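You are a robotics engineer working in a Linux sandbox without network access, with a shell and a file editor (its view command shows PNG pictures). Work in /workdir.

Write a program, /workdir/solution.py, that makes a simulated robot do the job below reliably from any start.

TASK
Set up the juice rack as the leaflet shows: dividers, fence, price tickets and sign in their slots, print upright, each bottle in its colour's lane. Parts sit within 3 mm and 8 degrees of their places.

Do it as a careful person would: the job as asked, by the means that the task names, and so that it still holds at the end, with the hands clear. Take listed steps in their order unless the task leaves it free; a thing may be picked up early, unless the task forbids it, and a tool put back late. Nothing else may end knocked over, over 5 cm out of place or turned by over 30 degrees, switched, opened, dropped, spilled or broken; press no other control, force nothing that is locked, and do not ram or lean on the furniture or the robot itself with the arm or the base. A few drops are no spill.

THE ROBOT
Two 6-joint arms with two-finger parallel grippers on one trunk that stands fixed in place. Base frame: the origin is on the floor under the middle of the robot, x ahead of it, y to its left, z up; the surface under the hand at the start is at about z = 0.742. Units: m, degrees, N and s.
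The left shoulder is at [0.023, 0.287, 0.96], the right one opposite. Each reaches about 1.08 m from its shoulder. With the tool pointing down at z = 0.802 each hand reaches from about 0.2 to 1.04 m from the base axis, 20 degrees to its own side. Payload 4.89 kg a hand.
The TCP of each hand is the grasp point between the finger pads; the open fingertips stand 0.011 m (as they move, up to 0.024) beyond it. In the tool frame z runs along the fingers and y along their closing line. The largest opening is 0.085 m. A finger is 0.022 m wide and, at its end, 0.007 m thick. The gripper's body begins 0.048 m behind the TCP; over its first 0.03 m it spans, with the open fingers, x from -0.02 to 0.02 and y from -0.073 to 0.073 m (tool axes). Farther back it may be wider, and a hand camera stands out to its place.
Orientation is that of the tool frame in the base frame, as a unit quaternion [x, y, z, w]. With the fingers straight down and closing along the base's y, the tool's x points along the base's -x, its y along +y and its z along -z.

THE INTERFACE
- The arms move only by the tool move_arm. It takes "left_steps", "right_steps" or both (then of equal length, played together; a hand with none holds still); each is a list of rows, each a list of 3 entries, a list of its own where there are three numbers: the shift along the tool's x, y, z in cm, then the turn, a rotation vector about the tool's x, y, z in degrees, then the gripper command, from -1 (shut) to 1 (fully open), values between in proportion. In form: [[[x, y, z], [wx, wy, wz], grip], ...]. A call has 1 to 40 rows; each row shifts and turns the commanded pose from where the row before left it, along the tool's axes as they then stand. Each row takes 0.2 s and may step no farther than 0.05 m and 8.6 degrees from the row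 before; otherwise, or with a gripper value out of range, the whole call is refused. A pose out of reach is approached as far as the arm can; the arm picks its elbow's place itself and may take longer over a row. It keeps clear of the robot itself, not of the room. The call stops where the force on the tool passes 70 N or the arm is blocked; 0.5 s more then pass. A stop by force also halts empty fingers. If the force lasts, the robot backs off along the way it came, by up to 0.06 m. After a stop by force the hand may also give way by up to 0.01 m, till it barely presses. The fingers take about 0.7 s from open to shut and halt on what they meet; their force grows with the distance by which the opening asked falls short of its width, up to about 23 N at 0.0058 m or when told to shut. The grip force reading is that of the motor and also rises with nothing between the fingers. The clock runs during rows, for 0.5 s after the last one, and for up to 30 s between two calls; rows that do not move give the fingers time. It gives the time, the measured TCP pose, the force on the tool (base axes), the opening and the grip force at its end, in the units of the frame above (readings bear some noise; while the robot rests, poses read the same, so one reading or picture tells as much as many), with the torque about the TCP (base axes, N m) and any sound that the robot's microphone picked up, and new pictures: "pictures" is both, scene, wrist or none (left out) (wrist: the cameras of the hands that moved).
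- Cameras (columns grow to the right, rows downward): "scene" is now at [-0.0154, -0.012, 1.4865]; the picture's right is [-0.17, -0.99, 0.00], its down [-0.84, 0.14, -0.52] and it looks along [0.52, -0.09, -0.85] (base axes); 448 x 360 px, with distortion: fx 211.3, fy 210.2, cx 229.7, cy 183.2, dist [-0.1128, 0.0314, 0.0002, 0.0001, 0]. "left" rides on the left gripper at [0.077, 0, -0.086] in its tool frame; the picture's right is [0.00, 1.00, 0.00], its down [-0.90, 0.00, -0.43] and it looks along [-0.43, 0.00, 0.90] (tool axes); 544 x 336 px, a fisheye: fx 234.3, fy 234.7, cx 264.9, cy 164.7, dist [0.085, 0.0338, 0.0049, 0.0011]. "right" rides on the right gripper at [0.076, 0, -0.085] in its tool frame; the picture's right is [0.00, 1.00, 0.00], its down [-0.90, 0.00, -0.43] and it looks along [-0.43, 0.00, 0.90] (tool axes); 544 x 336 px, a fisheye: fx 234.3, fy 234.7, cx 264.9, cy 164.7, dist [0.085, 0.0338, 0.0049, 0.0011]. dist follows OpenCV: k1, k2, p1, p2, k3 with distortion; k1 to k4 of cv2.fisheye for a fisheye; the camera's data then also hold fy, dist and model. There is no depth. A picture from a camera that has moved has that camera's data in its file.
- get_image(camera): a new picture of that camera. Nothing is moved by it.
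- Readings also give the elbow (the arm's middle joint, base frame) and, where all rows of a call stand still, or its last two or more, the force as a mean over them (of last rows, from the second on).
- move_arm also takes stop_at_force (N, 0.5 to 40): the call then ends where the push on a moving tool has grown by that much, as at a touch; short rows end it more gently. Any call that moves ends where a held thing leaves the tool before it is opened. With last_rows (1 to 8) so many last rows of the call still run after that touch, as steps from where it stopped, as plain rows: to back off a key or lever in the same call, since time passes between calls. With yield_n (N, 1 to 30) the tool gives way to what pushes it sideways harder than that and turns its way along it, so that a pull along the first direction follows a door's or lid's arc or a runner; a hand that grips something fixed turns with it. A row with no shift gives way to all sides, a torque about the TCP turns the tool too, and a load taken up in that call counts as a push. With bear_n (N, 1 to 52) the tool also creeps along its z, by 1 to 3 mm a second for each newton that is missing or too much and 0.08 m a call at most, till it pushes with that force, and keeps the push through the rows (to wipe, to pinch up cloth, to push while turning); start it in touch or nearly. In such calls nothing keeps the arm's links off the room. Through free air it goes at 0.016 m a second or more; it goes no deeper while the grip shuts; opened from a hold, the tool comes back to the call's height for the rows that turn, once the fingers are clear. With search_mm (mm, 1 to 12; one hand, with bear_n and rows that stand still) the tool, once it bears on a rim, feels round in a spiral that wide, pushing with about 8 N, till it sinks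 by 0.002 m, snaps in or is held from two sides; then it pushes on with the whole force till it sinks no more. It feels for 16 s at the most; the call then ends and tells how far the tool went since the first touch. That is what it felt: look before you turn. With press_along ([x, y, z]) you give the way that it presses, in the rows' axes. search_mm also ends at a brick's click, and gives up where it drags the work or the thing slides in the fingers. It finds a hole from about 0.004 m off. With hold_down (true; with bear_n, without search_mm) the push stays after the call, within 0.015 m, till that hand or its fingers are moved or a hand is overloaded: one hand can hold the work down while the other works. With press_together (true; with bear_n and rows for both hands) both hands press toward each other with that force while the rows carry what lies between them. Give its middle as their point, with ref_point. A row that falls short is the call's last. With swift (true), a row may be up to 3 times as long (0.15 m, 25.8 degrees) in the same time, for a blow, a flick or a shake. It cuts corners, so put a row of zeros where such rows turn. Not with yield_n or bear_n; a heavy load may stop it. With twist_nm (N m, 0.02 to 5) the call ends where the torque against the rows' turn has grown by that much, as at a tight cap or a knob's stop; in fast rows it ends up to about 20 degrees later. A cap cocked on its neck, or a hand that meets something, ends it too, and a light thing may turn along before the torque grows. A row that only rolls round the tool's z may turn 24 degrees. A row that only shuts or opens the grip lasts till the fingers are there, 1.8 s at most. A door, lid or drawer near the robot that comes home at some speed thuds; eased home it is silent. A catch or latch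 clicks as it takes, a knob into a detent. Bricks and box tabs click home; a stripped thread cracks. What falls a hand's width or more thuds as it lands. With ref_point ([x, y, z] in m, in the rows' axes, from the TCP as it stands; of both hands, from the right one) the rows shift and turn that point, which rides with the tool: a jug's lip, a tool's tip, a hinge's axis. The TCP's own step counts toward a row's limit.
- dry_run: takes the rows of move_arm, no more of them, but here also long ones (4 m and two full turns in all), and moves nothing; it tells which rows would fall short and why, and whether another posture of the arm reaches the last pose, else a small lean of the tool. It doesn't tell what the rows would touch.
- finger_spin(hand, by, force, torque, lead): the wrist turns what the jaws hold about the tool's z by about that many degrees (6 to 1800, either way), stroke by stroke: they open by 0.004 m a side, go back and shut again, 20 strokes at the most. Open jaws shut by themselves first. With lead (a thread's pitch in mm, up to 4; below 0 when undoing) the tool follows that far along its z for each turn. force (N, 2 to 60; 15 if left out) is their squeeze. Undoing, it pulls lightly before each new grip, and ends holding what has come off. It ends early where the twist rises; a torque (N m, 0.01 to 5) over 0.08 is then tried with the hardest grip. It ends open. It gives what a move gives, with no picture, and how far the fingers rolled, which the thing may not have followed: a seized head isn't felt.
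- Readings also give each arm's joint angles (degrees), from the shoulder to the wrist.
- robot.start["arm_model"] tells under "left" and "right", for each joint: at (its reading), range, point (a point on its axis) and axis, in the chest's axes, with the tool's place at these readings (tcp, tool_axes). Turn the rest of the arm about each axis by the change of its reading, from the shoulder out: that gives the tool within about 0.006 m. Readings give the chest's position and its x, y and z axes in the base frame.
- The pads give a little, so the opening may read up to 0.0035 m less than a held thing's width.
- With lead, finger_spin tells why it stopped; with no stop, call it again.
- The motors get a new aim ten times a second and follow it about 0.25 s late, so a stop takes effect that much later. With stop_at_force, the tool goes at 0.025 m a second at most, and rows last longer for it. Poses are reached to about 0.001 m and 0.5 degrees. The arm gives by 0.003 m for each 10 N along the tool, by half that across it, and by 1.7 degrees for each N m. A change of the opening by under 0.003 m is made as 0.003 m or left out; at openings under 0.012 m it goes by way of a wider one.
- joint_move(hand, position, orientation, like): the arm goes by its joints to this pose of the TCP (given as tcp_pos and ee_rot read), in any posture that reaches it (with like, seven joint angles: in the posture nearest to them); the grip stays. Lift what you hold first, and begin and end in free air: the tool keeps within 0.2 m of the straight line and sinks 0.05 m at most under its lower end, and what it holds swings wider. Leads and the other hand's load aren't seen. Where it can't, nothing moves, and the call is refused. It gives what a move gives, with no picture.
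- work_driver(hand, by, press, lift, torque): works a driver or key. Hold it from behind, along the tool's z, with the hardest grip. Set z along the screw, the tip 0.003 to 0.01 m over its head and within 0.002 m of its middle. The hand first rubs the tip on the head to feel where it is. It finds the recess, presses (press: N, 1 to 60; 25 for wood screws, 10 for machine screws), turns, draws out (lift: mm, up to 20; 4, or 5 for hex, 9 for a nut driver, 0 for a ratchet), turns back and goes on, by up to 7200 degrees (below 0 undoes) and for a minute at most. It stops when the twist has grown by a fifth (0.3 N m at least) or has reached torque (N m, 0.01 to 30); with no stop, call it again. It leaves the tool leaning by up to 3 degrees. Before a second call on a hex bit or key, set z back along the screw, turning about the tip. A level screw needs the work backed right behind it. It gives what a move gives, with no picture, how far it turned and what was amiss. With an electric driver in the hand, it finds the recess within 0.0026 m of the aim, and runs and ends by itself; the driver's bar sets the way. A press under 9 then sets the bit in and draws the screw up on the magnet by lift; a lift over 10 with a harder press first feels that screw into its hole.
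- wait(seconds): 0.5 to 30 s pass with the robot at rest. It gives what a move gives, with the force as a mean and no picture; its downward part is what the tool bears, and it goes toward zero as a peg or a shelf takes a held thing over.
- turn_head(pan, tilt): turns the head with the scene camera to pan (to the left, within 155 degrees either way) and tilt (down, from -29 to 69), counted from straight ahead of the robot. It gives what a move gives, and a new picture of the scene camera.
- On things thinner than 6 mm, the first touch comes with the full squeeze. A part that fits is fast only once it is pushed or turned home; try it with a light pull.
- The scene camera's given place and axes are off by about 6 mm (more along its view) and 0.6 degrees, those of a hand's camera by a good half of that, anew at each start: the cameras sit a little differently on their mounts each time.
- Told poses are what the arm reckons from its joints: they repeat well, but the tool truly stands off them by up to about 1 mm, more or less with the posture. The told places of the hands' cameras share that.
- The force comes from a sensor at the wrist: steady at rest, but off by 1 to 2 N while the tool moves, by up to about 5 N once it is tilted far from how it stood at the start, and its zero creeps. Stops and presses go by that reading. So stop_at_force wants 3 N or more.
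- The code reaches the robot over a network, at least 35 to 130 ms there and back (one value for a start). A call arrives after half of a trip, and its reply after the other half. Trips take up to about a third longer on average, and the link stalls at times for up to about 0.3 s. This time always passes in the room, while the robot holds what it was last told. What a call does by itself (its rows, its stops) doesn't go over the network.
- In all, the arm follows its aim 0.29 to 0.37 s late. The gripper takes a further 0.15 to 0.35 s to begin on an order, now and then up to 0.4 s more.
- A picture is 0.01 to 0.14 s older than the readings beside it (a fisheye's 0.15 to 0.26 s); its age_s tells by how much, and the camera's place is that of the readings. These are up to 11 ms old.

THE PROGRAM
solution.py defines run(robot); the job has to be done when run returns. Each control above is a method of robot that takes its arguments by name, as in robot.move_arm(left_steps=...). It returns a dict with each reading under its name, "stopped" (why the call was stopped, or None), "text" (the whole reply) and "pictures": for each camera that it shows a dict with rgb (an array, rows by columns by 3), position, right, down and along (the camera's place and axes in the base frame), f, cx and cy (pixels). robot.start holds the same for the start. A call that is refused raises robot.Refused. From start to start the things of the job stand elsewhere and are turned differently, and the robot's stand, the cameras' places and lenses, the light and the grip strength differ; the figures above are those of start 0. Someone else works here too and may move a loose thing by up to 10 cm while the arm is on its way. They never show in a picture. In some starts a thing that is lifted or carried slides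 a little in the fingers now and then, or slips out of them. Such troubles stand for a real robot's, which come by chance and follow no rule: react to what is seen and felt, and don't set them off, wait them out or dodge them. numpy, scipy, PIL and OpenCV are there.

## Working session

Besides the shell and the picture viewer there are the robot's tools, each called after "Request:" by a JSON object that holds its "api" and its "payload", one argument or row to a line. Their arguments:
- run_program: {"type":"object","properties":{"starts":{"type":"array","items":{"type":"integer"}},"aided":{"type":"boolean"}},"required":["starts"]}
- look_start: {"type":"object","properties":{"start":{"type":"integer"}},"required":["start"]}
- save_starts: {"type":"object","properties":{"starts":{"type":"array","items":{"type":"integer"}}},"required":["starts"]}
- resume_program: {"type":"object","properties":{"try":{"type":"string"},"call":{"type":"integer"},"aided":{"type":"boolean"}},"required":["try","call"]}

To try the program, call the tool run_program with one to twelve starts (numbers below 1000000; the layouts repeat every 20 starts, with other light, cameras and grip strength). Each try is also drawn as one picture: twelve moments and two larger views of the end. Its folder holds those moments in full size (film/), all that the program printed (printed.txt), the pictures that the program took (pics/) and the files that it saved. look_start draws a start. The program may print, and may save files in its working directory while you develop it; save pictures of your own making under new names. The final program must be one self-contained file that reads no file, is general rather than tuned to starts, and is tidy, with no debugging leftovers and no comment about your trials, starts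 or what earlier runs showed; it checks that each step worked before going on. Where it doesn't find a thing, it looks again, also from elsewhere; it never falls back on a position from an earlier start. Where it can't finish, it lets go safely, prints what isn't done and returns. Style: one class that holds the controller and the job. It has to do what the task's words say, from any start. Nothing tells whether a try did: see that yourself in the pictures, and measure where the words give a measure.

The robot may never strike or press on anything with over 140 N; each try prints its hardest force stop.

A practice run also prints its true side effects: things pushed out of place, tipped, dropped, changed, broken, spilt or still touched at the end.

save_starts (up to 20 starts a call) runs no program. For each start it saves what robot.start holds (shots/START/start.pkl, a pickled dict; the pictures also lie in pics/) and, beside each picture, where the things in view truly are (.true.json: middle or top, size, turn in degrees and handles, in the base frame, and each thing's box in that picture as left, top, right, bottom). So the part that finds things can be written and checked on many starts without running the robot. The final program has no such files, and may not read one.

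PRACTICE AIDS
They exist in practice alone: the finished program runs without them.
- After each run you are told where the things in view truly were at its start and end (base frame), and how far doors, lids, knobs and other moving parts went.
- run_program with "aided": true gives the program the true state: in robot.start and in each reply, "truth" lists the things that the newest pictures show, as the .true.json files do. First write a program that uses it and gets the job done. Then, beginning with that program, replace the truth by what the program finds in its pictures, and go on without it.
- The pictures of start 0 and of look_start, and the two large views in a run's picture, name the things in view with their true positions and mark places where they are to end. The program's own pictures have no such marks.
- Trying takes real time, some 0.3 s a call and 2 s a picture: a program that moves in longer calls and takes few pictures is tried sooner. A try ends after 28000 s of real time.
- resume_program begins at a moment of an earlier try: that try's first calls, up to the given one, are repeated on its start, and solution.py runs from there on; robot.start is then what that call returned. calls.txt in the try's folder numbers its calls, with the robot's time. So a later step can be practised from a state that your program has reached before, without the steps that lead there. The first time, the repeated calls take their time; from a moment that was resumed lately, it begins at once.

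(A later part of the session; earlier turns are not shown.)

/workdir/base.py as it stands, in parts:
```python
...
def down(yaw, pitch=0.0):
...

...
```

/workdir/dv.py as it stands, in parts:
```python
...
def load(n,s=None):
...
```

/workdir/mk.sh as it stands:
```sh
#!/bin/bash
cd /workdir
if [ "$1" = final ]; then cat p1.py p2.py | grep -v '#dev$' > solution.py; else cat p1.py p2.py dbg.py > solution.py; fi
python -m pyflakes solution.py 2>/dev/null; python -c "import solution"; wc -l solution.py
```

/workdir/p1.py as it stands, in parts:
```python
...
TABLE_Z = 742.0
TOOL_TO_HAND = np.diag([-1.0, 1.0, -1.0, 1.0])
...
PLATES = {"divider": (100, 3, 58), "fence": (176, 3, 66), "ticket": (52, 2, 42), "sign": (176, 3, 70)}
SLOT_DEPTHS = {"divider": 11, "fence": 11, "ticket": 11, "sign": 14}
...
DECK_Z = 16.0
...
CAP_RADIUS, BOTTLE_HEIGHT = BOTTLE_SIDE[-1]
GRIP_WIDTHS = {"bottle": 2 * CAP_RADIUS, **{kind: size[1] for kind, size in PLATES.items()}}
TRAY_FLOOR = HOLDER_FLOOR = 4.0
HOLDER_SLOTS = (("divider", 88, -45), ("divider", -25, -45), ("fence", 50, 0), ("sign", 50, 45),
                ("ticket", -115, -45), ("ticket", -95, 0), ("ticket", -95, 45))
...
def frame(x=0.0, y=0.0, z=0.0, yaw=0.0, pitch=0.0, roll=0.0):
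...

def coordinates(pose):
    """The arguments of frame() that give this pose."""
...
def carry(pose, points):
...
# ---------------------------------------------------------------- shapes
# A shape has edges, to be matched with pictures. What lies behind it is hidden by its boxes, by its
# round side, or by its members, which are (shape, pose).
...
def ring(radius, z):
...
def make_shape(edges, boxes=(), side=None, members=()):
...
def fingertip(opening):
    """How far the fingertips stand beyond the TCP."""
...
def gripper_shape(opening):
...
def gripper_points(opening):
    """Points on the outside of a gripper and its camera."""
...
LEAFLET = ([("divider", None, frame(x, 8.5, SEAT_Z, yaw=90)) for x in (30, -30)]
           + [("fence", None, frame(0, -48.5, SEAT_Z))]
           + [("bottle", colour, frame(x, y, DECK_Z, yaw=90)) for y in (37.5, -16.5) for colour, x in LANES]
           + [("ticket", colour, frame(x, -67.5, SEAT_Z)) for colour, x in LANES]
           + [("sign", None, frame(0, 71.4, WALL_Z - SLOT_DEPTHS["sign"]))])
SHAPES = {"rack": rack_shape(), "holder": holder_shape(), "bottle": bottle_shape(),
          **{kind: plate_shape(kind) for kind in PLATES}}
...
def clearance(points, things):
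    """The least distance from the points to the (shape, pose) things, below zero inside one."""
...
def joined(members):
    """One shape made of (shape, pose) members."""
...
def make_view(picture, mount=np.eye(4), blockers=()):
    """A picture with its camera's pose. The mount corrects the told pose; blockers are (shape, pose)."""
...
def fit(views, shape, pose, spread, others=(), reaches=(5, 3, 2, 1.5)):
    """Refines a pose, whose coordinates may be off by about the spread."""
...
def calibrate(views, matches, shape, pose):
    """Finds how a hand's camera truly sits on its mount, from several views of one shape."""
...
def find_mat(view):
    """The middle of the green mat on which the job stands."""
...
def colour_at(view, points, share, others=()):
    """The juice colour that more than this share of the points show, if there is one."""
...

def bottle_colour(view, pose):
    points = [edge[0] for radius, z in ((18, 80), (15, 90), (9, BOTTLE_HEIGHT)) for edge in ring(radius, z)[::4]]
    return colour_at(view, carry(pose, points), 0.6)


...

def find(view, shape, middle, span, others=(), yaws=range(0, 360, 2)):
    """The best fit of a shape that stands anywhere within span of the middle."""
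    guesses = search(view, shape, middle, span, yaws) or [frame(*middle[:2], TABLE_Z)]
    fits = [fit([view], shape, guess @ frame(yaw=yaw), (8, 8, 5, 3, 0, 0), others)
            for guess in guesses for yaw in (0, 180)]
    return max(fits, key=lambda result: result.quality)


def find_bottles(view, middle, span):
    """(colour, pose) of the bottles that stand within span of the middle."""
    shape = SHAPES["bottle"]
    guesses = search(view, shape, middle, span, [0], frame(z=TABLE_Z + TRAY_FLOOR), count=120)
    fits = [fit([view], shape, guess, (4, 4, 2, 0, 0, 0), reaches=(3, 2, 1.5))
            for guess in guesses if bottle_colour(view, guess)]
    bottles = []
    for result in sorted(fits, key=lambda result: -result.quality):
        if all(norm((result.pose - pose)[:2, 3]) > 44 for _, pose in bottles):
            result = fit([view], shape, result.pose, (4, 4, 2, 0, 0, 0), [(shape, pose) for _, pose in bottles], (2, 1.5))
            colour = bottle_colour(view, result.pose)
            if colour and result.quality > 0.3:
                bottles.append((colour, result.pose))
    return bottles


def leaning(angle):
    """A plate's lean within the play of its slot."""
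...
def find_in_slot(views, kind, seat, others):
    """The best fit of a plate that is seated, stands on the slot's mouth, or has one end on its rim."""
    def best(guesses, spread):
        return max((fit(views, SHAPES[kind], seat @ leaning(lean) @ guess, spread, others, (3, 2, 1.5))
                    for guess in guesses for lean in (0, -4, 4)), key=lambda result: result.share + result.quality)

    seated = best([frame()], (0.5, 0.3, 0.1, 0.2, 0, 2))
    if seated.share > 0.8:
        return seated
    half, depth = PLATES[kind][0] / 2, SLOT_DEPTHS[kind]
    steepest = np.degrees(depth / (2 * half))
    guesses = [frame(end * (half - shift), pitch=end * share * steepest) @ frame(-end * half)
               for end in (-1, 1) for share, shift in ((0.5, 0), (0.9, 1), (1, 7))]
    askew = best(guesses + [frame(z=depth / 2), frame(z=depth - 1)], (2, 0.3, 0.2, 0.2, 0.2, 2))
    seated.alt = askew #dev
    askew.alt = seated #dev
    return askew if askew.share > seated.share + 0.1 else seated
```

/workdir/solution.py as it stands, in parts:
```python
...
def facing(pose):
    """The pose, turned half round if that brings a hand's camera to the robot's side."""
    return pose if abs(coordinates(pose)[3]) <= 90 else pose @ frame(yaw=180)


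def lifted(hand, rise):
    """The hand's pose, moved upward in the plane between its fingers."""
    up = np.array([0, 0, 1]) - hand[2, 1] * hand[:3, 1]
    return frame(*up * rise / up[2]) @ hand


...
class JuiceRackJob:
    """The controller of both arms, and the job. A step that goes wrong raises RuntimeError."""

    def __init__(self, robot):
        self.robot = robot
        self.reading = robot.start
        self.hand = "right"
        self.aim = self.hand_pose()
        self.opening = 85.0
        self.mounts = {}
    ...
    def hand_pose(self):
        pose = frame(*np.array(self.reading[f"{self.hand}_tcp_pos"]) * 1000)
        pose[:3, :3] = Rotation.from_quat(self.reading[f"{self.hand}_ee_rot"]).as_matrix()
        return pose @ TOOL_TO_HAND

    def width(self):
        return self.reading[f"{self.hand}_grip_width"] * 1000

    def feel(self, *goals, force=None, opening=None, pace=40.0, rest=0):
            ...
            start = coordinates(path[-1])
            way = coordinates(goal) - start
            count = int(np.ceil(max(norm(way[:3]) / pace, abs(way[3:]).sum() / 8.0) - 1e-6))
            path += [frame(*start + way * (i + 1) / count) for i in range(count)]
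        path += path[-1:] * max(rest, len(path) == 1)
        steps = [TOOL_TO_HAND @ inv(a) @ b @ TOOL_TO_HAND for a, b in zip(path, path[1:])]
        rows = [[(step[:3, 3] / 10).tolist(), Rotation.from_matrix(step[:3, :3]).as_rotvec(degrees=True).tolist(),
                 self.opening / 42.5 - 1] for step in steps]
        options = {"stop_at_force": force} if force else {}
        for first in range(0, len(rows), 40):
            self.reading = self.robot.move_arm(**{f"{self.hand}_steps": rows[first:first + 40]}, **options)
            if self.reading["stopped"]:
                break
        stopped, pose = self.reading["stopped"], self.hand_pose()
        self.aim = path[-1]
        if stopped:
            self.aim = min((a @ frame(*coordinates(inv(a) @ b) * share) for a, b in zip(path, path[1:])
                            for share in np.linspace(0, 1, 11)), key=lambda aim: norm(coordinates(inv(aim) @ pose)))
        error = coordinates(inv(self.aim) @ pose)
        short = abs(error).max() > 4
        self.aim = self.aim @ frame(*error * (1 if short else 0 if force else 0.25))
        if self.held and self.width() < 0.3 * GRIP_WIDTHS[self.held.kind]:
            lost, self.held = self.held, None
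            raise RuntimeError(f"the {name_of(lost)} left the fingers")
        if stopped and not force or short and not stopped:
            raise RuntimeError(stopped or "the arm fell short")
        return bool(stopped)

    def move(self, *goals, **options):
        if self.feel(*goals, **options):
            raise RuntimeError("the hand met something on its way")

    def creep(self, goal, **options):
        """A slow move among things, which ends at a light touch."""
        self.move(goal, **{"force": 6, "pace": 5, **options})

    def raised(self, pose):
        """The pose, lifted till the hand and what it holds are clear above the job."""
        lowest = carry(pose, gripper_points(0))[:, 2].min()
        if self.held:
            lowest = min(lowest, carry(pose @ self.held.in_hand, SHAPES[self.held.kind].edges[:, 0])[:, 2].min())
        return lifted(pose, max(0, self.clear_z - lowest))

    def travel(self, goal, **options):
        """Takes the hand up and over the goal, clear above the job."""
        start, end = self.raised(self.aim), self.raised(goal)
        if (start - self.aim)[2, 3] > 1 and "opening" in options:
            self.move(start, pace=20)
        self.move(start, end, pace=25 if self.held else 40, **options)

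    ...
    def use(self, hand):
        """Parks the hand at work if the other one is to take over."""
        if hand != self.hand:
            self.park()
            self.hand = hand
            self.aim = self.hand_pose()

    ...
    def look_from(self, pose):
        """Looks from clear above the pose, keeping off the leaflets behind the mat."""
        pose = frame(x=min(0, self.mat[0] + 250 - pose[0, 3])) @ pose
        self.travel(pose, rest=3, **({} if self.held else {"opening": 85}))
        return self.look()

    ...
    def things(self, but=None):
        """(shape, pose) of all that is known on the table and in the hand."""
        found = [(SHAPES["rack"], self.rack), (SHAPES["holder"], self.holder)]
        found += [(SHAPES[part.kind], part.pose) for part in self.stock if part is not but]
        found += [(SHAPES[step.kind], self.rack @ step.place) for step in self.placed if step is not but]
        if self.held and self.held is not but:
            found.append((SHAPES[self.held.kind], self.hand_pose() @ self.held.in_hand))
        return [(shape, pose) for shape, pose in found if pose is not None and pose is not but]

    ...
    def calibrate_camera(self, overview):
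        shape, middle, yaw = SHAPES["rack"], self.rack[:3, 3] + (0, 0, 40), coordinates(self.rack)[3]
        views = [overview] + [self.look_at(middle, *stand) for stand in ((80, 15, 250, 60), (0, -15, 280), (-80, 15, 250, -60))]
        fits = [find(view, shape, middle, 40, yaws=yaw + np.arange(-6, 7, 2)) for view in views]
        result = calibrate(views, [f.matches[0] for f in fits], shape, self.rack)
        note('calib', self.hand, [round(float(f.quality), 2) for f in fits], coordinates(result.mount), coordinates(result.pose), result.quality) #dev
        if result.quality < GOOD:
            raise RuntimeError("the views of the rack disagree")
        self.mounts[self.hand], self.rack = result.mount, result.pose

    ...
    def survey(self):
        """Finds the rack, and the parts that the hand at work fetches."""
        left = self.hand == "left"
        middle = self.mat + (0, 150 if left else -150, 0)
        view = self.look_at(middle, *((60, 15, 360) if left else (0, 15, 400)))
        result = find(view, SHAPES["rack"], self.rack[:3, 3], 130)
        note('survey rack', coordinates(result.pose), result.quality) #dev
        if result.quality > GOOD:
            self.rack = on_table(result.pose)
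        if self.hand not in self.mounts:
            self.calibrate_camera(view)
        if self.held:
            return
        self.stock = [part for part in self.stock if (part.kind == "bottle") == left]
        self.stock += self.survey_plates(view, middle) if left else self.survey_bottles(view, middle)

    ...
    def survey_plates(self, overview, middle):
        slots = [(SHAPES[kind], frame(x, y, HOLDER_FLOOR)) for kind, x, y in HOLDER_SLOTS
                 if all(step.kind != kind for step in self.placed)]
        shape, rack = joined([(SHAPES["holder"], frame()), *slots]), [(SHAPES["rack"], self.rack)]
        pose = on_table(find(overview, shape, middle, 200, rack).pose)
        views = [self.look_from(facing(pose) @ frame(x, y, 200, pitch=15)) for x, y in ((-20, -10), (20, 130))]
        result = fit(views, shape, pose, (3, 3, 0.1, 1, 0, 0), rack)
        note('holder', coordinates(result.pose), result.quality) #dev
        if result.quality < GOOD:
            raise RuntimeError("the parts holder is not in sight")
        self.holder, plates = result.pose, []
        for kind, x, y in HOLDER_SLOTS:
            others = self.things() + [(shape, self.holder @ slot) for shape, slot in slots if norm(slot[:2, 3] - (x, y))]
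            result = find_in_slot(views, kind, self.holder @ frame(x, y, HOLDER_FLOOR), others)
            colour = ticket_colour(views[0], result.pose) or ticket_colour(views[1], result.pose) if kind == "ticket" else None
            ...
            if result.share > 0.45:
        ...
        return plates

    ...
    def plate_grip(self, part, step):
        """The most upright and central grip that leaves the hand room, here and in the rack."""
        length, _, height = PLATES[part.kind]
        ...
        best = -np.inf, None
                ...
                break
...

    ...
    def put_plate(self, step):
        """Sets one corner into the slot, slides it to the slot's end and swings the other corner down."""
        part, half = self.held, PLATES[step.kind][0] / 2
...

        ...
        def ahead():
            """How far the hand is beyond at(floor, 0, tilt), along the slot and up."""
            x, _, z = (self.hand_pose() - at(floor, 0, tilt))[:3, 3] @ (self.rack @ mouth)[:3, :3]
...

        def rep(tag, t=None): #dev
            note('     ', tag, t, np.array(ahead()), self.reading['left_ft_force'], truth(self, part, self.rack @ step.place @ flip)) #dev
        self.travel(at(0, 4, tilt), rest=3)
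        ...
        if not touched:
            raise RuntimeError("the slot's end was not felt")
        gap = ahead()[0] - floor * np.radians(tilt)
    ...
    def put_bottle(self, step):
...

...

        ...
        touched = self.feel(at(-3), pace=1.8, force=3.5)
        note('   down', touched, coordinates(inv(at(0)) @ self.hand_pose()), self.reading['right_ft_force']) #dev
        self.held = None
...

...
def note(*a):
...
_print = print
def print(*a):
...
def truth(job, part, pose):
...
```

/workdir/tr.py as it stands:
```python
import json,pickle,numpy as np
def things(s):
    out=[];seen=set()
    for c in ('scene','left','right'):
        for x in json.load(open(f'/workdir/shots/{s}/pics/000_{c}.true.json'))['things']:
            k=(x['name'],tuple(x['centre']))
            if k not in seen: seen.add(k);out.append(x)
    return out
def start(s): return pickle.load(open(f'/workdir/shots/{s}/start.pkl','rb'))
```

View /workdir/tmp/a.png

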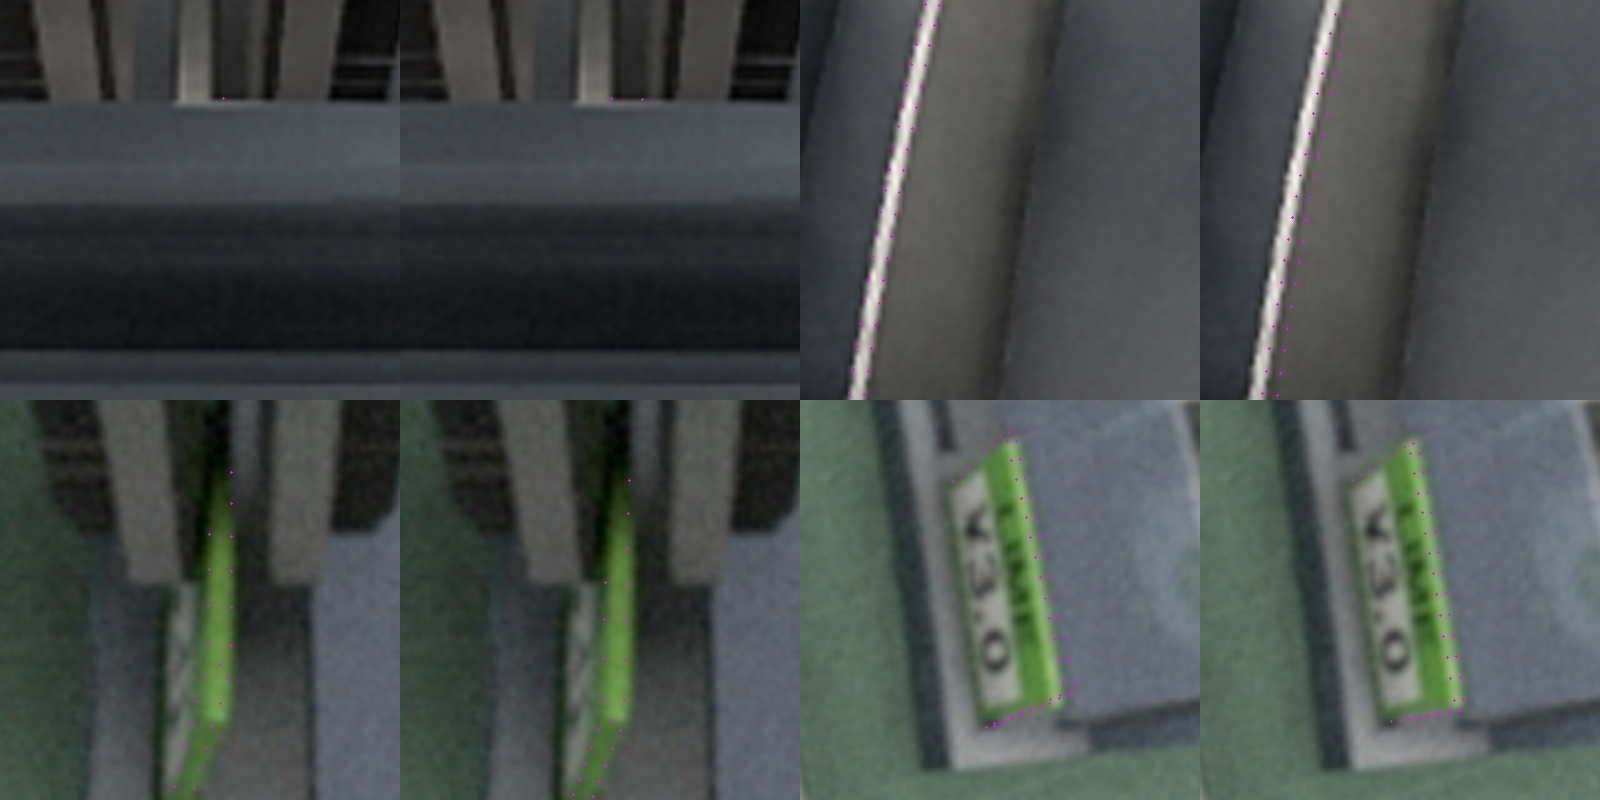

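```bash
cd /workdir && cat > p2.py <<'E'


# ---------------------------------------------------------------- the job

GOOD = 0.35
ATTEMPTS = 7
TICKET_LEAN = 15.0
TABLE_TOP = make_shape([], [(-2000, 2000, -2000, 2000, -50, 28)]), frame(z=TABLE_Z)
# Yaw, pitch and distance of a hand's camera for a look over the mat.
STANDS = ((0, 15, 400), (60, 15, 360), (-60, 15, 360), (20, -10, 380))


def on_table(pose, z=TABLE_Z):
    x, y, _, yaw, _, _ = coordinates(pose)
    return frame(x, y, z, yaw)


def facing(pose):
    """The pose, turned half round if that brings a hand's camera to the robot's side."""
    return pose if abs(coordinates(pose)[3]) <= 90 else pose @ frame(yaw=180)


def lifted(hand, rise):
    """The hand's pose, moved upward in the plane between its fingers."""
    up = np.array([0, 0, 1]) - hand[2, 1] * hand[:3, 1]
    return frame(*up * rise / up[2]) @ hand


def make_thing(kind, colour=None, pose=None, **more):
    return SimpleNamespace(kind=kind, colour=colour, pose=pose, name=f"{colour} {kind}" if colour else kind, **more)


class JuiceRackJob:
    """The controller of both arms, and the job. A step that goes wrong raises RuntimeError."""

    def __init__(self, robot):
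        self.robot = robot
        self.reading = robot.start
        self.hand = "right"
        self.aim = self.hand_pose()
        self.opening = 85.0
        self.mounts = {}
        self.mat = self.held = None
        self.rack, self.holder = make_thing("rack"), make_thing("holder")
        self.clear_z = TABLE_Z + 150
        self.stock, self.placed = [], []
        self.attempt = 0

    # ------------------------------------------------------------ controller

    def hand_pose(self):
        pose = frame(*np.array(self.reading[f"{self.hand}_tcp_pos"]) * 1000)
        pose[:3, :3] = Rotation.from_quat(self.reading[f"{self.hand}_ee_rot"]).as_matrix()
        return pose @ TOOL_TO_HAND

    def width(self):
        return self.reading[f"{self.hand}_grip_width"] * 1000

    def feel(self, *goals, force=None, opening=None, pace=40.0, rest=0):
        """Moves through the goals, pace mm a row, and rests for some rows. Tells whether it met something."""
        if opening is not None:
            self.opening = opening
        path = [self.aim]
        for goal in goals:
            start = coordinates(path[-1])
            way = coordinates(goal) - start
            count = int(np.ceil(max(norm(way[:3]) / pace, abs(way[3:]).sum() / 8.0) - 1e-6))
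            path += [frame(*start + way * (i + 1) / count) for i in range(count)]
        path += path[-1:] * max(rest, len(path) == 1)
        steps = [TOOL_TO_HAND @ inv(a) @ b @ TOOL_TO_HAND for a, b in zip(path, path[1:])]
        rows = [[(step[:3, 3] / 10).tolist(), Rotation.from_matrix(step[:3, :3]).as_rotvec(degrees=True).tolist(),
                 self.opening / 42.5 - 1] for step in steps]
        options = {"stop_at_force": force} if force else {}
        for first in range(0, len(rows), 40):
            self.reading = self.robot.move_arm(**{f"{self.hand}_steps": rows[first:first + 40]}, **options)
            if self.reading["stopped"]:
                break
        stopped, pose = self.reading["stopped"], self.hand_pose()
        touched = bool(stopped) or abs(coordinates(inv(path[-1]) @ pose)).max() > (3 if force else 5)
        self.aim = path[-1]
        if touched:
            self.aim = min((a @ frame(*coordinates(inv(a) @ b) * share) for a, b in zip(path, path[1:])
                            for share in np.linspace(0, 1, 11)), key=lambda aim: norm(coordinates(inv(aim) @ pose)))
        error = coordinates(inv(self.aim) @ pose)
        trust = (1, 1) if abs(error).max() > 4 else (1, 0.25) if rest and not touched else (0, 0) if force else (0.25, 0.25)
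        self.aim = self.aim @ frame(*error * np.repeat(trust, 3))
        if self.held and self.width() < 0.3 * GRIP_WIDTHS[self.held.kind]:
            lost, self.held = self.held, None
            raise RuntimeError(f"the {lost.name} left the fingers")
        if touched and not force:
            raise RuntimeError(stopped or "the arm fell short")
        return touched

    def move(self, *goals, **options):
        if self.feel(*goals, **options):
            raise RuntimeError("the hand met something on its way")

    def creep(self, *goals, **options):
        """A slow move among things, which ends at a light touch."""
        self.move(*goals, **{"force": 6, "pace": 5, **options})

    def raised(self, pose):
        """The pose, lifted till the hand and what it holds are clear above the job."""
        lowest = carry(pose, gripper_points(0))[:, 2].min()
        if self.held:
            lowest = min(lowest, carry(pose @ self.held.in_hand, SHAPES[self.held.kind].edges[:, 0])[:, 2].min())
        return lifted(pose, max(0, self.clear_z - lowest))

    def travel(self, goal, **options):
        """Takes the hand up and over the goal, clear above the job."""
        start, end = self.raised(self.aim), self.raised(goal)
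        if (start - self.aim)[2, 3] > 3 and "opening" in options:
            self.move(start, pace=20)
        self.move(start, end, pace=25 if self.held else 40, **options)

    def park(self):
        self.travel(frame(*self.mat + (20, 380 if self.hand == "left" else -450, 290)), opening=85)

    def use(self, hand):
        """Parks the hand at work if the other one is to take over."""
        if hand != self.hand:
            self.park()
            self.hand = hand
            self.aim = self.hand_pose()

    # ------------------------------------------------------------ looking

    def look(self):
        picture = self.robot.get_image(camera=self.hand)["pictures"][self.hand]
        fingers = gripper_shape(self.width()), self.hand_pose()
        return make_view(picture, self.mounts.get(self.hand, np.eye(4)), [fingers])

    def look_from(self, pose):
        """Looks from clear above the pose, keeping off the leaflets behind the mat."""
        pose = frame(x=min(0, self.mat[0] + 250 - pose[0, 3])) @ pose
        self.travel(pose, rest=3, **({} if self.held else {"opening": 85}))
        return self.look()

    def look_at(self, target, yaw, pitch, distance, aside=0.0):
        camera_offset = frame(77 - 0.3 * distance, aside, 0.95 * distance - 86)
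        return self.look_from(frame(*target, yaw=yaw, pitch=pitch) @ camera_offset)

    def things(self, but=None):
        """(shape, pose) of all that is known on the table and in the hand."""
        found = [(thing, thing.pose) for thing in (self.rack, self.holder, *self.stock)]
        found += [(step, self.rack.pose @ step.place) for step in self.placed]
        if self.held:
            found.append((self.held, self.hand_pose() @ self.held.in_hand))
        return [(SHAPES[thing.kind], pose) for thing, pose in found if thing is not but and pose is not None]

    def loaded_rack(self):
        """The rack's shape, partly hidden by what has been put into it."""
        members = [(SHAPES["rack"], frame())] + [(SHAPES[step.kind], step.place) for step in self.placed]
        return make_shape(SHAPES["rack"].edges, members=members)

    def locate_mat(self):
        self.mat = find_mat(make_view(self.robot.start["pictures"]["scene"]))
        for pan in (0, 25, -25):
            if self.mat is None:
                self.mat = find_mat(make_view(self.robot.turn_head(pan=pan, tilt=55)["pictures"]["scene"]))
        if self.mat is None:
            raise RuntimeError("the mat with the job is not in sight")

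    def locate_rack(self, view):
        carried = self.things()[-1:] if self.held else []
        for stand in (None, *STANDS):
            result = find(self.look_at(self.mat, *stand) if stand else view, self.loaded_rack(), self.mat, 270, carried)
            note('survey rack', coordinates(result.pose), result.quality, result.share) #dev
            if result.quality > GOOD:
                self.rack.pose = on_table(result.pose)
                return
        raise RuntimeError("the rack is not in sight")

    def calibrate_camera(self, overview):
        shape, middle, yaw = self.loaded_rack(), self.rack.pose[:3, 3] + (0, 0, 40), coordinates(self.rack.pose)[3]
        stands = (80 - 5 * self.attempt, 15, 250, 60), (0, -15, 280), (5 * self.attempt - 80, 15, 250, -60)
        views = [overview] + [self.look_at(middle, *stand) for stand in stands]
        fits = [find(view, shape, middle, 40, yaws=yaw + np.arange(-6, 7, 2)) for view in views]
        result = calibrate(views, [f.matches[0] for f in fits], shape, self.rack.pose)
        note('calib', self.hand, [round(float(f.quality), 2) for f in fits], coordinates(result.mount), coordinates(result.pose), result.quality) #dev
        if result.quality < GOOD:
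            raise RuntimeError("the views of the rack disagree")
        self.mounts[self.hand], self.rack.pose = result.mount, result.pose

    def track(self, base, view):
        """Refines the pose of the rack or the holder from close by."""
        result = fit([view], SHAPES[base.kind], base.pose, (1, 1, 0.1, 0.5, 0, 0), self.things(base), (3, 2, 1.5))
        note('   track', base.kind, coordinates(inv(base.pose) @ result.pose)[:4], result.quality, result.share) #dev
        if result.share < 0.4 or result.quality < 0.1:
            raise RuntimeError(f"the {base.name} is not where it was")
        base.pose = on_table(result.pose)

    def survey(self):
        """Finds the rack, and the parts that the hand at work fetches. Each attempt looks from elsewhere."""
        left = self.hand == "left"
        middle = self.mat + (0, 150 if left else -150, 0)
        view = self.look_at(middle, *STANDS[(self.attempt + left) % len(STANDS)])
        self.locate_rack(view)
        if self.hand not in self.mounts:
            self.calibrate_camera(view)
        if not self.held:
            self.stock = [part for part in self.stock if (part.kind == "bottle") == left]
            self.stock += self.survey_plates(view, middle) if left else self.survey_bottles(view, middle)

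    def survey_bottles(self, view, middle):
        bottles = []
        for colour, pose in find_bottles(view, middle, 250):
            note(colour, pose[:3, 3]) #dev
            if clearance(pose[None, :3, 3], [(SHAPES["rack"], self.rack.pose)]) > 15:
                bottles.append(make_thing("bottle", colour, on_table(pose, TABLE_Z + TRAY_FLOOR)))
        return bottles

    def survey_plates(self, overview, middle):
        wanted = [kind for kind, _, _ in LEAFLET[len(self.placed):]]
        slots = [(kind, frame(x, y, HOLDER_FLOOR)) for kind, x, y in HOLDER_SLOTS if kind in wanted]
        shape = joined([(SHAPES["holder"], frame())] + [(SHAPES[kind], slot) for kind, slot in slots])
        rack = [(self.loaded_rack(), self.rack.pose)]
        pose = on_table(find(overview, shape, middle, 200, rack).pose)
        views = [self.look_from(facing(pose) @ frame(x, y, 200, pitch=15)) for x, y in ((-20, -10), (20, 130))]
        result = fit(views, shape, pose, (3, 3, 0.1, 1, 0, 0), rack)
        note('holder', coordinates(result.pose), result.quality) #dev
        if result.quality < GOOD:
            raise RuntimeError("the parts holder is not in sight")
        self.holder.pose, plates = result.pose, []
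        for kind, slot in slots:
            others = [(SHAPES[other], self.holder.pose @ place) for other, place in slots if place is not slot]
            result = find_in_slot(views, kind, self.holder.pose @ slot, self.things() + others)
            note('  ', kind, coordinates(inv(self.holder.pose @ slot) @ result.pose), result.share, result.quality, part_colour(views, kind, result.pose)) #dev
            if result.share + result.quality > 0.95:
                plates.append(make_thing(kind, part_colour(views, kind, result.pose), result.pose, slot=slot))
        return plates

    def inspect(self, step):
        """Looks at the step's place. Gives the part if it is there or nearly so, and whether it sits right."""
        place, height = self.rack.pose @ step.place, SHAPES[step.kind].edges[:, 0, 2].max()
        views = [self.look_from(facing(place) @ frame(60 - 10 * self.attempt, 0, height + 45))]
        self.track(self.rack, views[0])
        place = self.rack.pose @ step.place
        if step.kind == "bottle":
            result = max((fit(views, SHAPES["bottle"], place @ frame(x, y), (3, 3, 0.1, 0, 0, 0), self.things())
                          for x in (-4, 0, 4) for y in (-4, 0, 4)), key=lambda result: result.share)
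            sits = norm((result.pose - place)[:2, 3]) < 2.0
        else:
            aside = 140 if step.kind == "divider" and step.place[0, 3] > 0 else -140
            views.append(self.look_from(facing(place @ frame(0, aside)) @ frame(40 + 10 * self.attempt)))
            result = find_in_slot(views, step.kind, place, self.things())
            sits = (result.pose - place)[2, 3] < 1.5
        note('   check', coordinates(inv(place) @ result.pose), result.share, result.quality, sits, part_colour(views, step.kind, result.pose), truth(self, step, place)) #dev
        if result.share < 0.5 or part_colour(views, step.kind, result.pose) != step.colour:
            return None, False
        return make_thing(step.kind, step.colour, result.pose), sits

    # ------------------------------------------------------------ taking

    def plate_grip(self, part, step):
        """The most upright and central grip that leaves the hand room, here and in the rack."""
        length, _, height = PLATES[part.kind]
        depth, lean = (14, TICKET_LEAN) if part.kind == "ticket" else (22, 0)
        place = facing(self.rack.pose @ step.place @ frame(z=SLOT_DEPTHS[part.kind] * bool(lean), roll=lean))
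        points, things = gripper_points(12), self.things(part) + [TABLE_TOP]
        options = sorted((12 * abs(x) + 0.06 * abs(pitch) + 0.3 * abs(roll), x, pitch, roll)
                         for x in (0, -0.2, 0.2) for pitch in range(-40, 41, 10) for roll in (0, -4, 4))
        best = -np.inf, None
        for cost, x, pitch, roll in options:
            if 6 - cost < best[0]:
                break
            grip = frame(x * length, 0, height - depth / 2, pitch=pitch) @ frame(z=fingertip(0) - depth / 2)
            hand = part.pose @ leaning(roll - coordinates(part.pose)[5]) @ grip
            swept = np.vstack([carry(lifted(pose, rise), points) for pose in (hand, place @ grip) for rise in (0, 15, 35)])
            best = max(best, (min(6, clearance(swept, things)) - cost, inv(part.pose) @ hand), key=lambda pair: pair[0])
        note(part.name, 'grip', best[0], coordinates(best[1])) #dev
        return best[1]

    def take(self, part, step):
        shape = SHAPES[part.kind]
        if part.kind == "bottle":
            part.pose = frame(*part.pose[:3, 3], yaw=coordinates(facing(self.rack.pose @ step.place))[3])
            grip, spread, opening = frame(z=BOTTLE_HEIGHT + 5), (3, 3, 0.1, 0, 0, 0), 44
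        else:
            part.pose = facing(part.pose)
            grip, spread, opening = self.plate_grip(part, step), (1, 0.7, 0.1, 0.5, 0, 1), 12
        top = carry(inv(grip), (0, 0, shape.edges[:, 0, 2].max()))
        astride = grip @ frame(0, top[1])
        self.travel(part.pose @ astride, opening=opening, rest=3)
        view = self.look()
        result = fit([view], shape, part.pose, spread, self.things(part), (3, 2, 1.5))
        note(part.name, 'seen', coordinates(inv(part.pose) @ result.pose), result.share, result.quality, part_colour([view], part.kind, result.pose)) #dev
        if hasattr(part, "slot"):
            self.track(self.holder, view)
        if result.share < 0.45 or part_colour([view], part.kind, result.pose) not in (part.colour, None):
            raise RuntimeError(f"the {part.name} is not where it was")
        part.pose = result.pose
        self.creep(lifted(part.pose @ astride, 5), part.pose @ grip, rest=1)
        self.move(opening=0)
        note('   width', self.width()) #dev
        if not 0.7 < self.width() / GRIP_WIDTHS[part.kind] < 2.5:
            self.move(opening=opening)
            raise RuntimeError(f"the fingers missed the {part.name}")
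        part.in_hand = frame(*coordinates(inv(self.hand_pose()) @ part.pose) * [1, 0, 1, 0, 1, 0])
        self.stock = [other for other in self.stock if other is not part]
        self.held = part
        self.creep(lifted(self.aim, 16), force=15)

    # ------------------------------------------------------------ putting

    def put_plate(self, base, slot):
        """Sets one corner into the slot, slides it to the slot's end and swings the other corner down."""
        part, half = self.held, PLATES[self.held.kind][0] / 2
        deep = SLOT_DEPTHS[part.kind] if base is self.rack else DECK_Z - HOLDER_FLOOR
        # The fence leaves the fingers no room, so a ticket goes in leaning and drops the rest of the way.
        lean, floor, push = (TICKET_LEAN, 3.5, 5) if part.kind == "ticket" and base is self.rack else (0, deep, 6)
        flip = inv(base.pose @ slot) @ facing(base.pose @ slot)
        mouth = slot @ frame(0, -0.04 * lean, deep, roll=lean) @ flip
        tilt = np.degrees(floor / (2 * half))
        end = -1 if mouth[1, 0] > 0.5 else 1

        def at(depth, gap, pitch):
            corner = frame(end * (half - gap), 0, -depth, pitch=end * pitch)
            return base.pose @ mouth @ corner @ frame(-end * half) @ inv(part.in_hand)

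        def ahead():
            """How far the hand is beyond at(floor, 0, tilt), along the slot and up."""
            x, _, z = (self.hand_pose() - at(floor, 0, tilt))[:3, 3] @ (base.pose @ mouth)[:3, :3]
            return -end * x, z

        def rep(tag, t=None): #dev
            note('     ', tag, t, np.array(ahead()), self.reading['left_ft_force'], truth(self, part, base.pose @ slot @ flip)) #dev
        self.travel(at(0, 4, tilt), rest=3)
        self.track(base, self.look())
        self.creep(at(-16, 4, tilt), rest=3)
        self.track(base, self.look())
        rep('above') #dev
        self.feel(at(floor + 5, 4, tilt), pace=1.8, force=push)
        rep('floor') #dev
        depth = floor - ahead()[1]
        touched = self.feel(at(depth - 0.3, 3.5, tilt), at(depth - 0.3, -8, tilt), pace=0.8, force=3.5)
        rep('end', touched) #dev
        if not touched:
            raise RuntimeError("the slot's end was not felt")
        gap = ahead()[0] - floor * np.radians(tilt)
        touched = self.feel(at(depth - 0.3 * floor, gap - 0.6, 0), at(depth + 5, gap - 0.2, 0), pace=1.2, force=push)
        rep('down', touched) #dev
        self.held = None
        self.move(opening=7, rest=2)
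        if lean:
            tip = carry(inv(base.pose @ slot) @ self.aim, (0, 0, -fingertip(7)))
            self.move(frame(*base.pose[:3, 1] * (2.0 - tip[1])) @ self.aim, pace=1.5, rest=3)
        else:
            self.move(opening=14)

    def put_bottle(self, step):
        part = self.held
        flip = inv(self.rack.pose @ step.place) @ facing(self.rack.pose @ step.place)

        def at(z):
            return self.rack.pose @ step.place @ frame(z=z) @ flip @ inv(part.in_hand)

        self.travel(at(0), rest=3)
        self.track(self.rack, self.look())
        self.creep(at(14), rest=3)
        self.track(self.rack, self.look())
        touched = self.feel(at(10), at(-6), pace=1.8, force=3.5)
        note('   down', touched, coordinates(inv(at(0)) @ self.hand_pose()), self.reading['right_ft_force']) #dev
        self.held = None
        self.move(opening=42)
        self.move(lifted(self.aim, 30), pace=10)

    def let_go(self):
        """Sets what the hand holds back where it came from."""
        part = self.held
        if hasattr(part, "slot"):
            self.put_plate(self.holder, part.slot)
        else:
            self.travel(part.pose @ inv(part.in_hand))
            self.feel(lifted(part.pose @ inv(part.in_hand), -20), force=5, pace=4)
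            self.held = None
            self.move(opening=self.width() + 14)

    # ------------------------------------------------------------ the steps

    def try_step(self, step):
        """One attempt at a step, from whatever the last one left. Tells whether the part sits in its place."""
        self.use("right" if step.kind == "bottle" else "left")
        if self.attempt or self.hand not in self.mounts:
            self.survey()
        if not self.held:
            part, sits = self.inspect(step) if step.begun else (None, False)
            if sits:
                return True
            part = part or next((part for part in self.stock if part.name == step.name), None)
            if not part:
                raise RuntimeError(f"no {step.name} is in sight")
            self.take(part, step)
        step.begun = True
        if step.kind == "bottle":
            self.put_bottle(step)
        else:
            self.put_plate(self.rack, step.place)
        if step.kind == "sign":
            self.clear_z = TABLE_Z + 210
        return self.inspect(step)[1]

    def do_step(self, step):
        for self.attempt in range(ATTEMPTS):
            try:
                if self.try_step(step):
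                    self.placed.append(step)
                    return
                print(f"{step.name}: it is not seen sitting in its place")
            except RuntimeError as trouble:
                print(f"{step.name}: {trouble}")
        raise RuntimeError(f"the {step.name} could not be put in its place")

    def run(self):
        steps = [make_thing(kind, colour, place=place, begun=False) for kind, colour, place in LEAFLET]
        try:
            self.locate_mat()
            for step in steps:
                self.do_step(step)
        except RuntimeError as trouble:
            print(f"Giving up: {trouble}. Not done: {', '.join(step.name for step in steps[len(self.placed):])}.")
        try:
            if self.held:
                self.let_go()
            if self.mat is not None:
                self.park()
        except RuntimeError as trouble:
            print(f"The {self.hand} hand could not be drawn clear: {trouble}")


def run(robot):
    JuiceRackJob(robot).run()
E
python - <<'E'
s=open('/workdir/p1.py').read()
i=s.index("def bottle_colour");j=s.index("def find(view")
s=s[:i]+'''def part_colour(views, kind, pose):
    """The colour of a bottle's shoulder and cap, or of the band along a ticket's top."""
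    if kind == "bottle":
        points = [edge[0] for radius, z in ((18, 80), (15, 90), (9, BOTTLE_HEIGHT)) for edge in ring(radius, z)[::4]]
        share, others = 0.6, []
    elif kind == "ticket":
        _, thickness, height = PLATES[kind]
        band = [(0, height)] + [(side * thickness / 2, height - down) for side in (-1, 1) for down in (0.5, 2, 4)]
        points = [(x, y, z) for x in range(-22, 23, 4) for y, z in band]
        share, others = 0.4, [(SHAPES[kind], pose)]
    else:
        return None
    return next(filter(None, (colour_at(view, carry(pose, points), share, others) for view in views)), None)


'''+s[j:]
s=s.replace("bottle_colour(view, guess)",'part_colour([view], "bottle", guess)').replace("bottle_colour(view, result.pose)",'part_colour([view], "bottle", result.pose)')
s=s.replace("for lean in (0, -4, 4)), key","for lean in leans), key").replace("def best(guesses, spread):","def best(guesses, leans, spread):")
s=s.replace("best([frame()], (0.5, 0.3, 0.1, 0.2, 0, 2))","best([frame(y=y) for y in (-0.7, 0.7)], (0, -2.5, 2.5, -5, 5), (0.7, 0.5, 0.1, 0.3, 0, 2))").replace("frame(z=depth - 1)], (2, 0.3","frame(z=depth - 1)], (0, -4, 4), (2, 0.3")
open('/workdir/p1.py','w').write(s)
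E
./mk.sh
cat > t7.py <<'E'
import solution as S, pickle, time,sys
from solution import *
S.note=lambda *a: out.append(a)
R=pickle.load(open('tmp/layouts.pkl','rb'))
import tr
for s,(m,rack,hold) in R.items():
    j=JuiceRackJob.__new__(JuiceRackJob);j.rack=make_thing('rack',pose=rack);j.holder=make_thing('holder',pose=hold);j.held=None;j.placed=[];out=[];t=time.time()
    j.stock=[make_thing(k,c,hold@frame(x,y,4)) for (k,x,y),c in zip(HOLDER_SLOTS,[None]*4+['pink','green','yellow'])]
    for k,c,p in LEAFLET:
        st=make_thing(k,c,place=p)
        if k!='bottle':
            part=next(q for q in j.stock if (q.kind,q.colour)==(k,c));j.plate_grip(part,st);j.stock=[q for q in j.stock if q is not part]
        j.placed.append(st)
    S._print(s,coordinates(rack)[[0,1,3]].round(),coordinates(hold)[[0,1,3]].round(),[(o[0],round(float(o[2]),1),o[3][[0,4,5]].round().tolist()) for o in out if o[2]<2.5 or abs(o[3][[0,4,5]]).max()>1])
E
python t7.py
```

```text
955 solution.py
0 [497. -22.  -6.] [419. 170.   0.] [('divider', 5.4, [-2.0, -10.0, 0.0])]
1 [385. -30. -22.] [419. 170.   0.] []
2 [539. -25. 100.] [419. 170.   0.] []
3 [452. -87.  75.] [431. 113.   3.] [('divider', 4.2, [7.0, 30.0, -0.0])]
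4 [583.   1. 169.] [536. 193.  -2.] []
5 [440. -32. -14.] [517. 159.  -2.] [('pink ticket', -0.3, [0.0, 0.0, -4.0])]
6 [ 489. -109.   -2.] [574. 110.  -3.] []
7 [493.  -1. -88.] [445. 199.  -2.] []
8 [371.  68.  99.] [430. 262.   1.] []
9 [ 450. -117.  -87.] [419.  70.   0.] [('divider', 4.3, [-5.0, -20.0, 0.0])]
10 [652. -16. 171.] [619. 170.   0.] []
11 [ 510.   -1. -174.] [419. 170.   0.] []
12 [585. -76.  22.] [517. 115.   1.] [('divider', 3.6, [-5.0, -20.0, -4.0])]
13 [ 464.  -53. -172.] [412. 152.   2.] []
14 [493. -40. -11.] [433. 164.  -1.] [('divider', 5.4, [-2.0, -10.0, -0.0])]
15 [359. -20. -15.] [419. 170.   0.] [('pink ticket', -3.1, [-9.0, -30.0, 0.0])]
16 [508. -81.  26.] [469. 120.   0.] [('divider', 4.2, [7.0, 30.0, 0.0])]
17 [578. -78. 146.] [469. 120.   0.] []
18 [396.  23. 161.] [437. 214.   1.] []
19 [550. -86. 155.] [469. 120.   0.] []
```

```bash
cd /workdir && python - <<'E'
s=open('p2.py').read()
a='''        options = sorted((12 * abs(x) + 0.06 * abs(pitch) + 0.3 * abs(roll), x, pitch, roll)
                         for x in (0, -0.2, 0.2) for pitch in range(-40, 41, 10) for roll in (0, -4, 4))'''
b='''        options = sorted((0.1 * abs(x) + 0.05 * abs(pitch) + 0.07 * roll ** 2, x, pitch, roll)
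                         for x in (0, -12, 12) for pitch in range(-50, 51, 10) for roll in (0, -4, 4, -6.5, 6.5))'''
assert a in s
s=s.replace(a,b).replace("frame(x * length, 0, height - depth / 2","frame(x, 0, height - depth / 2").replace("length, _, height = PLATES[part.kind]","height = PLATES[part.kind][2]").replace("-50, 28)","-50, 20)")
s=s.replace("note(part.name, 'grip', best[0], coordinates(best[1]))","note(part.name, 'grip', best[0], coordinates(best[1]), clearance(carry(part.pose @ best[1], points), things))")
open('p2.py','w').write(s)
E
./mk.sh; sed -i 's/round(float(o\[2\]),1),/round(float(o[2]),1),round(float(o[4]),1),/' t7.py; python t7.py | grep -v '\[\]'; sed -i '1i # -*- x' /dev/null 2>/dev/null; head -c 0 solution.py
```

```text
955 solution.py
0 [497. -22.  -6.] [419. 170.   0.] [('divider', 5.5, 14.7, [-2.0, -10.0, 0.0])]
1 [385. -30. -22.] [419. 170.   0.] [('pink ticket', 5.5, 9.9, [-3.0, -10.0, 0.0])]
3 [452. -87.  75.] [431. 113.   3.] [('divider', 4.5, 8.1, [7.0, 30.0, -0.0])]
5 [440. -32. -14.] [517. 159.  -2.] [('pink ticket', 3.9, 6.9, [6.0, 20.0, -4.0])]
9 [ 450. -117.  -87.] [419.  70.   0.] [('divider', 4.5, 8.1, [-7.0, -30.0, 0.0])]
12 [585. -76.  22.] [517. 115.   1.] [('divider', 3.9, 6.1, [-5.0, -20.0, -4.0])]
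14 [493. -40. -11.] [433. 164.  -1.] [('divider', 5.5, 8.3, [-2.0, -10.0, -0.0])]
15 [359. -20. -15.] [419. 170.   0.] [('pink ticket', 3.4, 5.9, [-13.0, -50.0, 0.0])]
16 [508. -81.  26.] [469. 120.   0.] [('divider', 4.5, 7.3, [7.0, 30.0, 0.0])]
```

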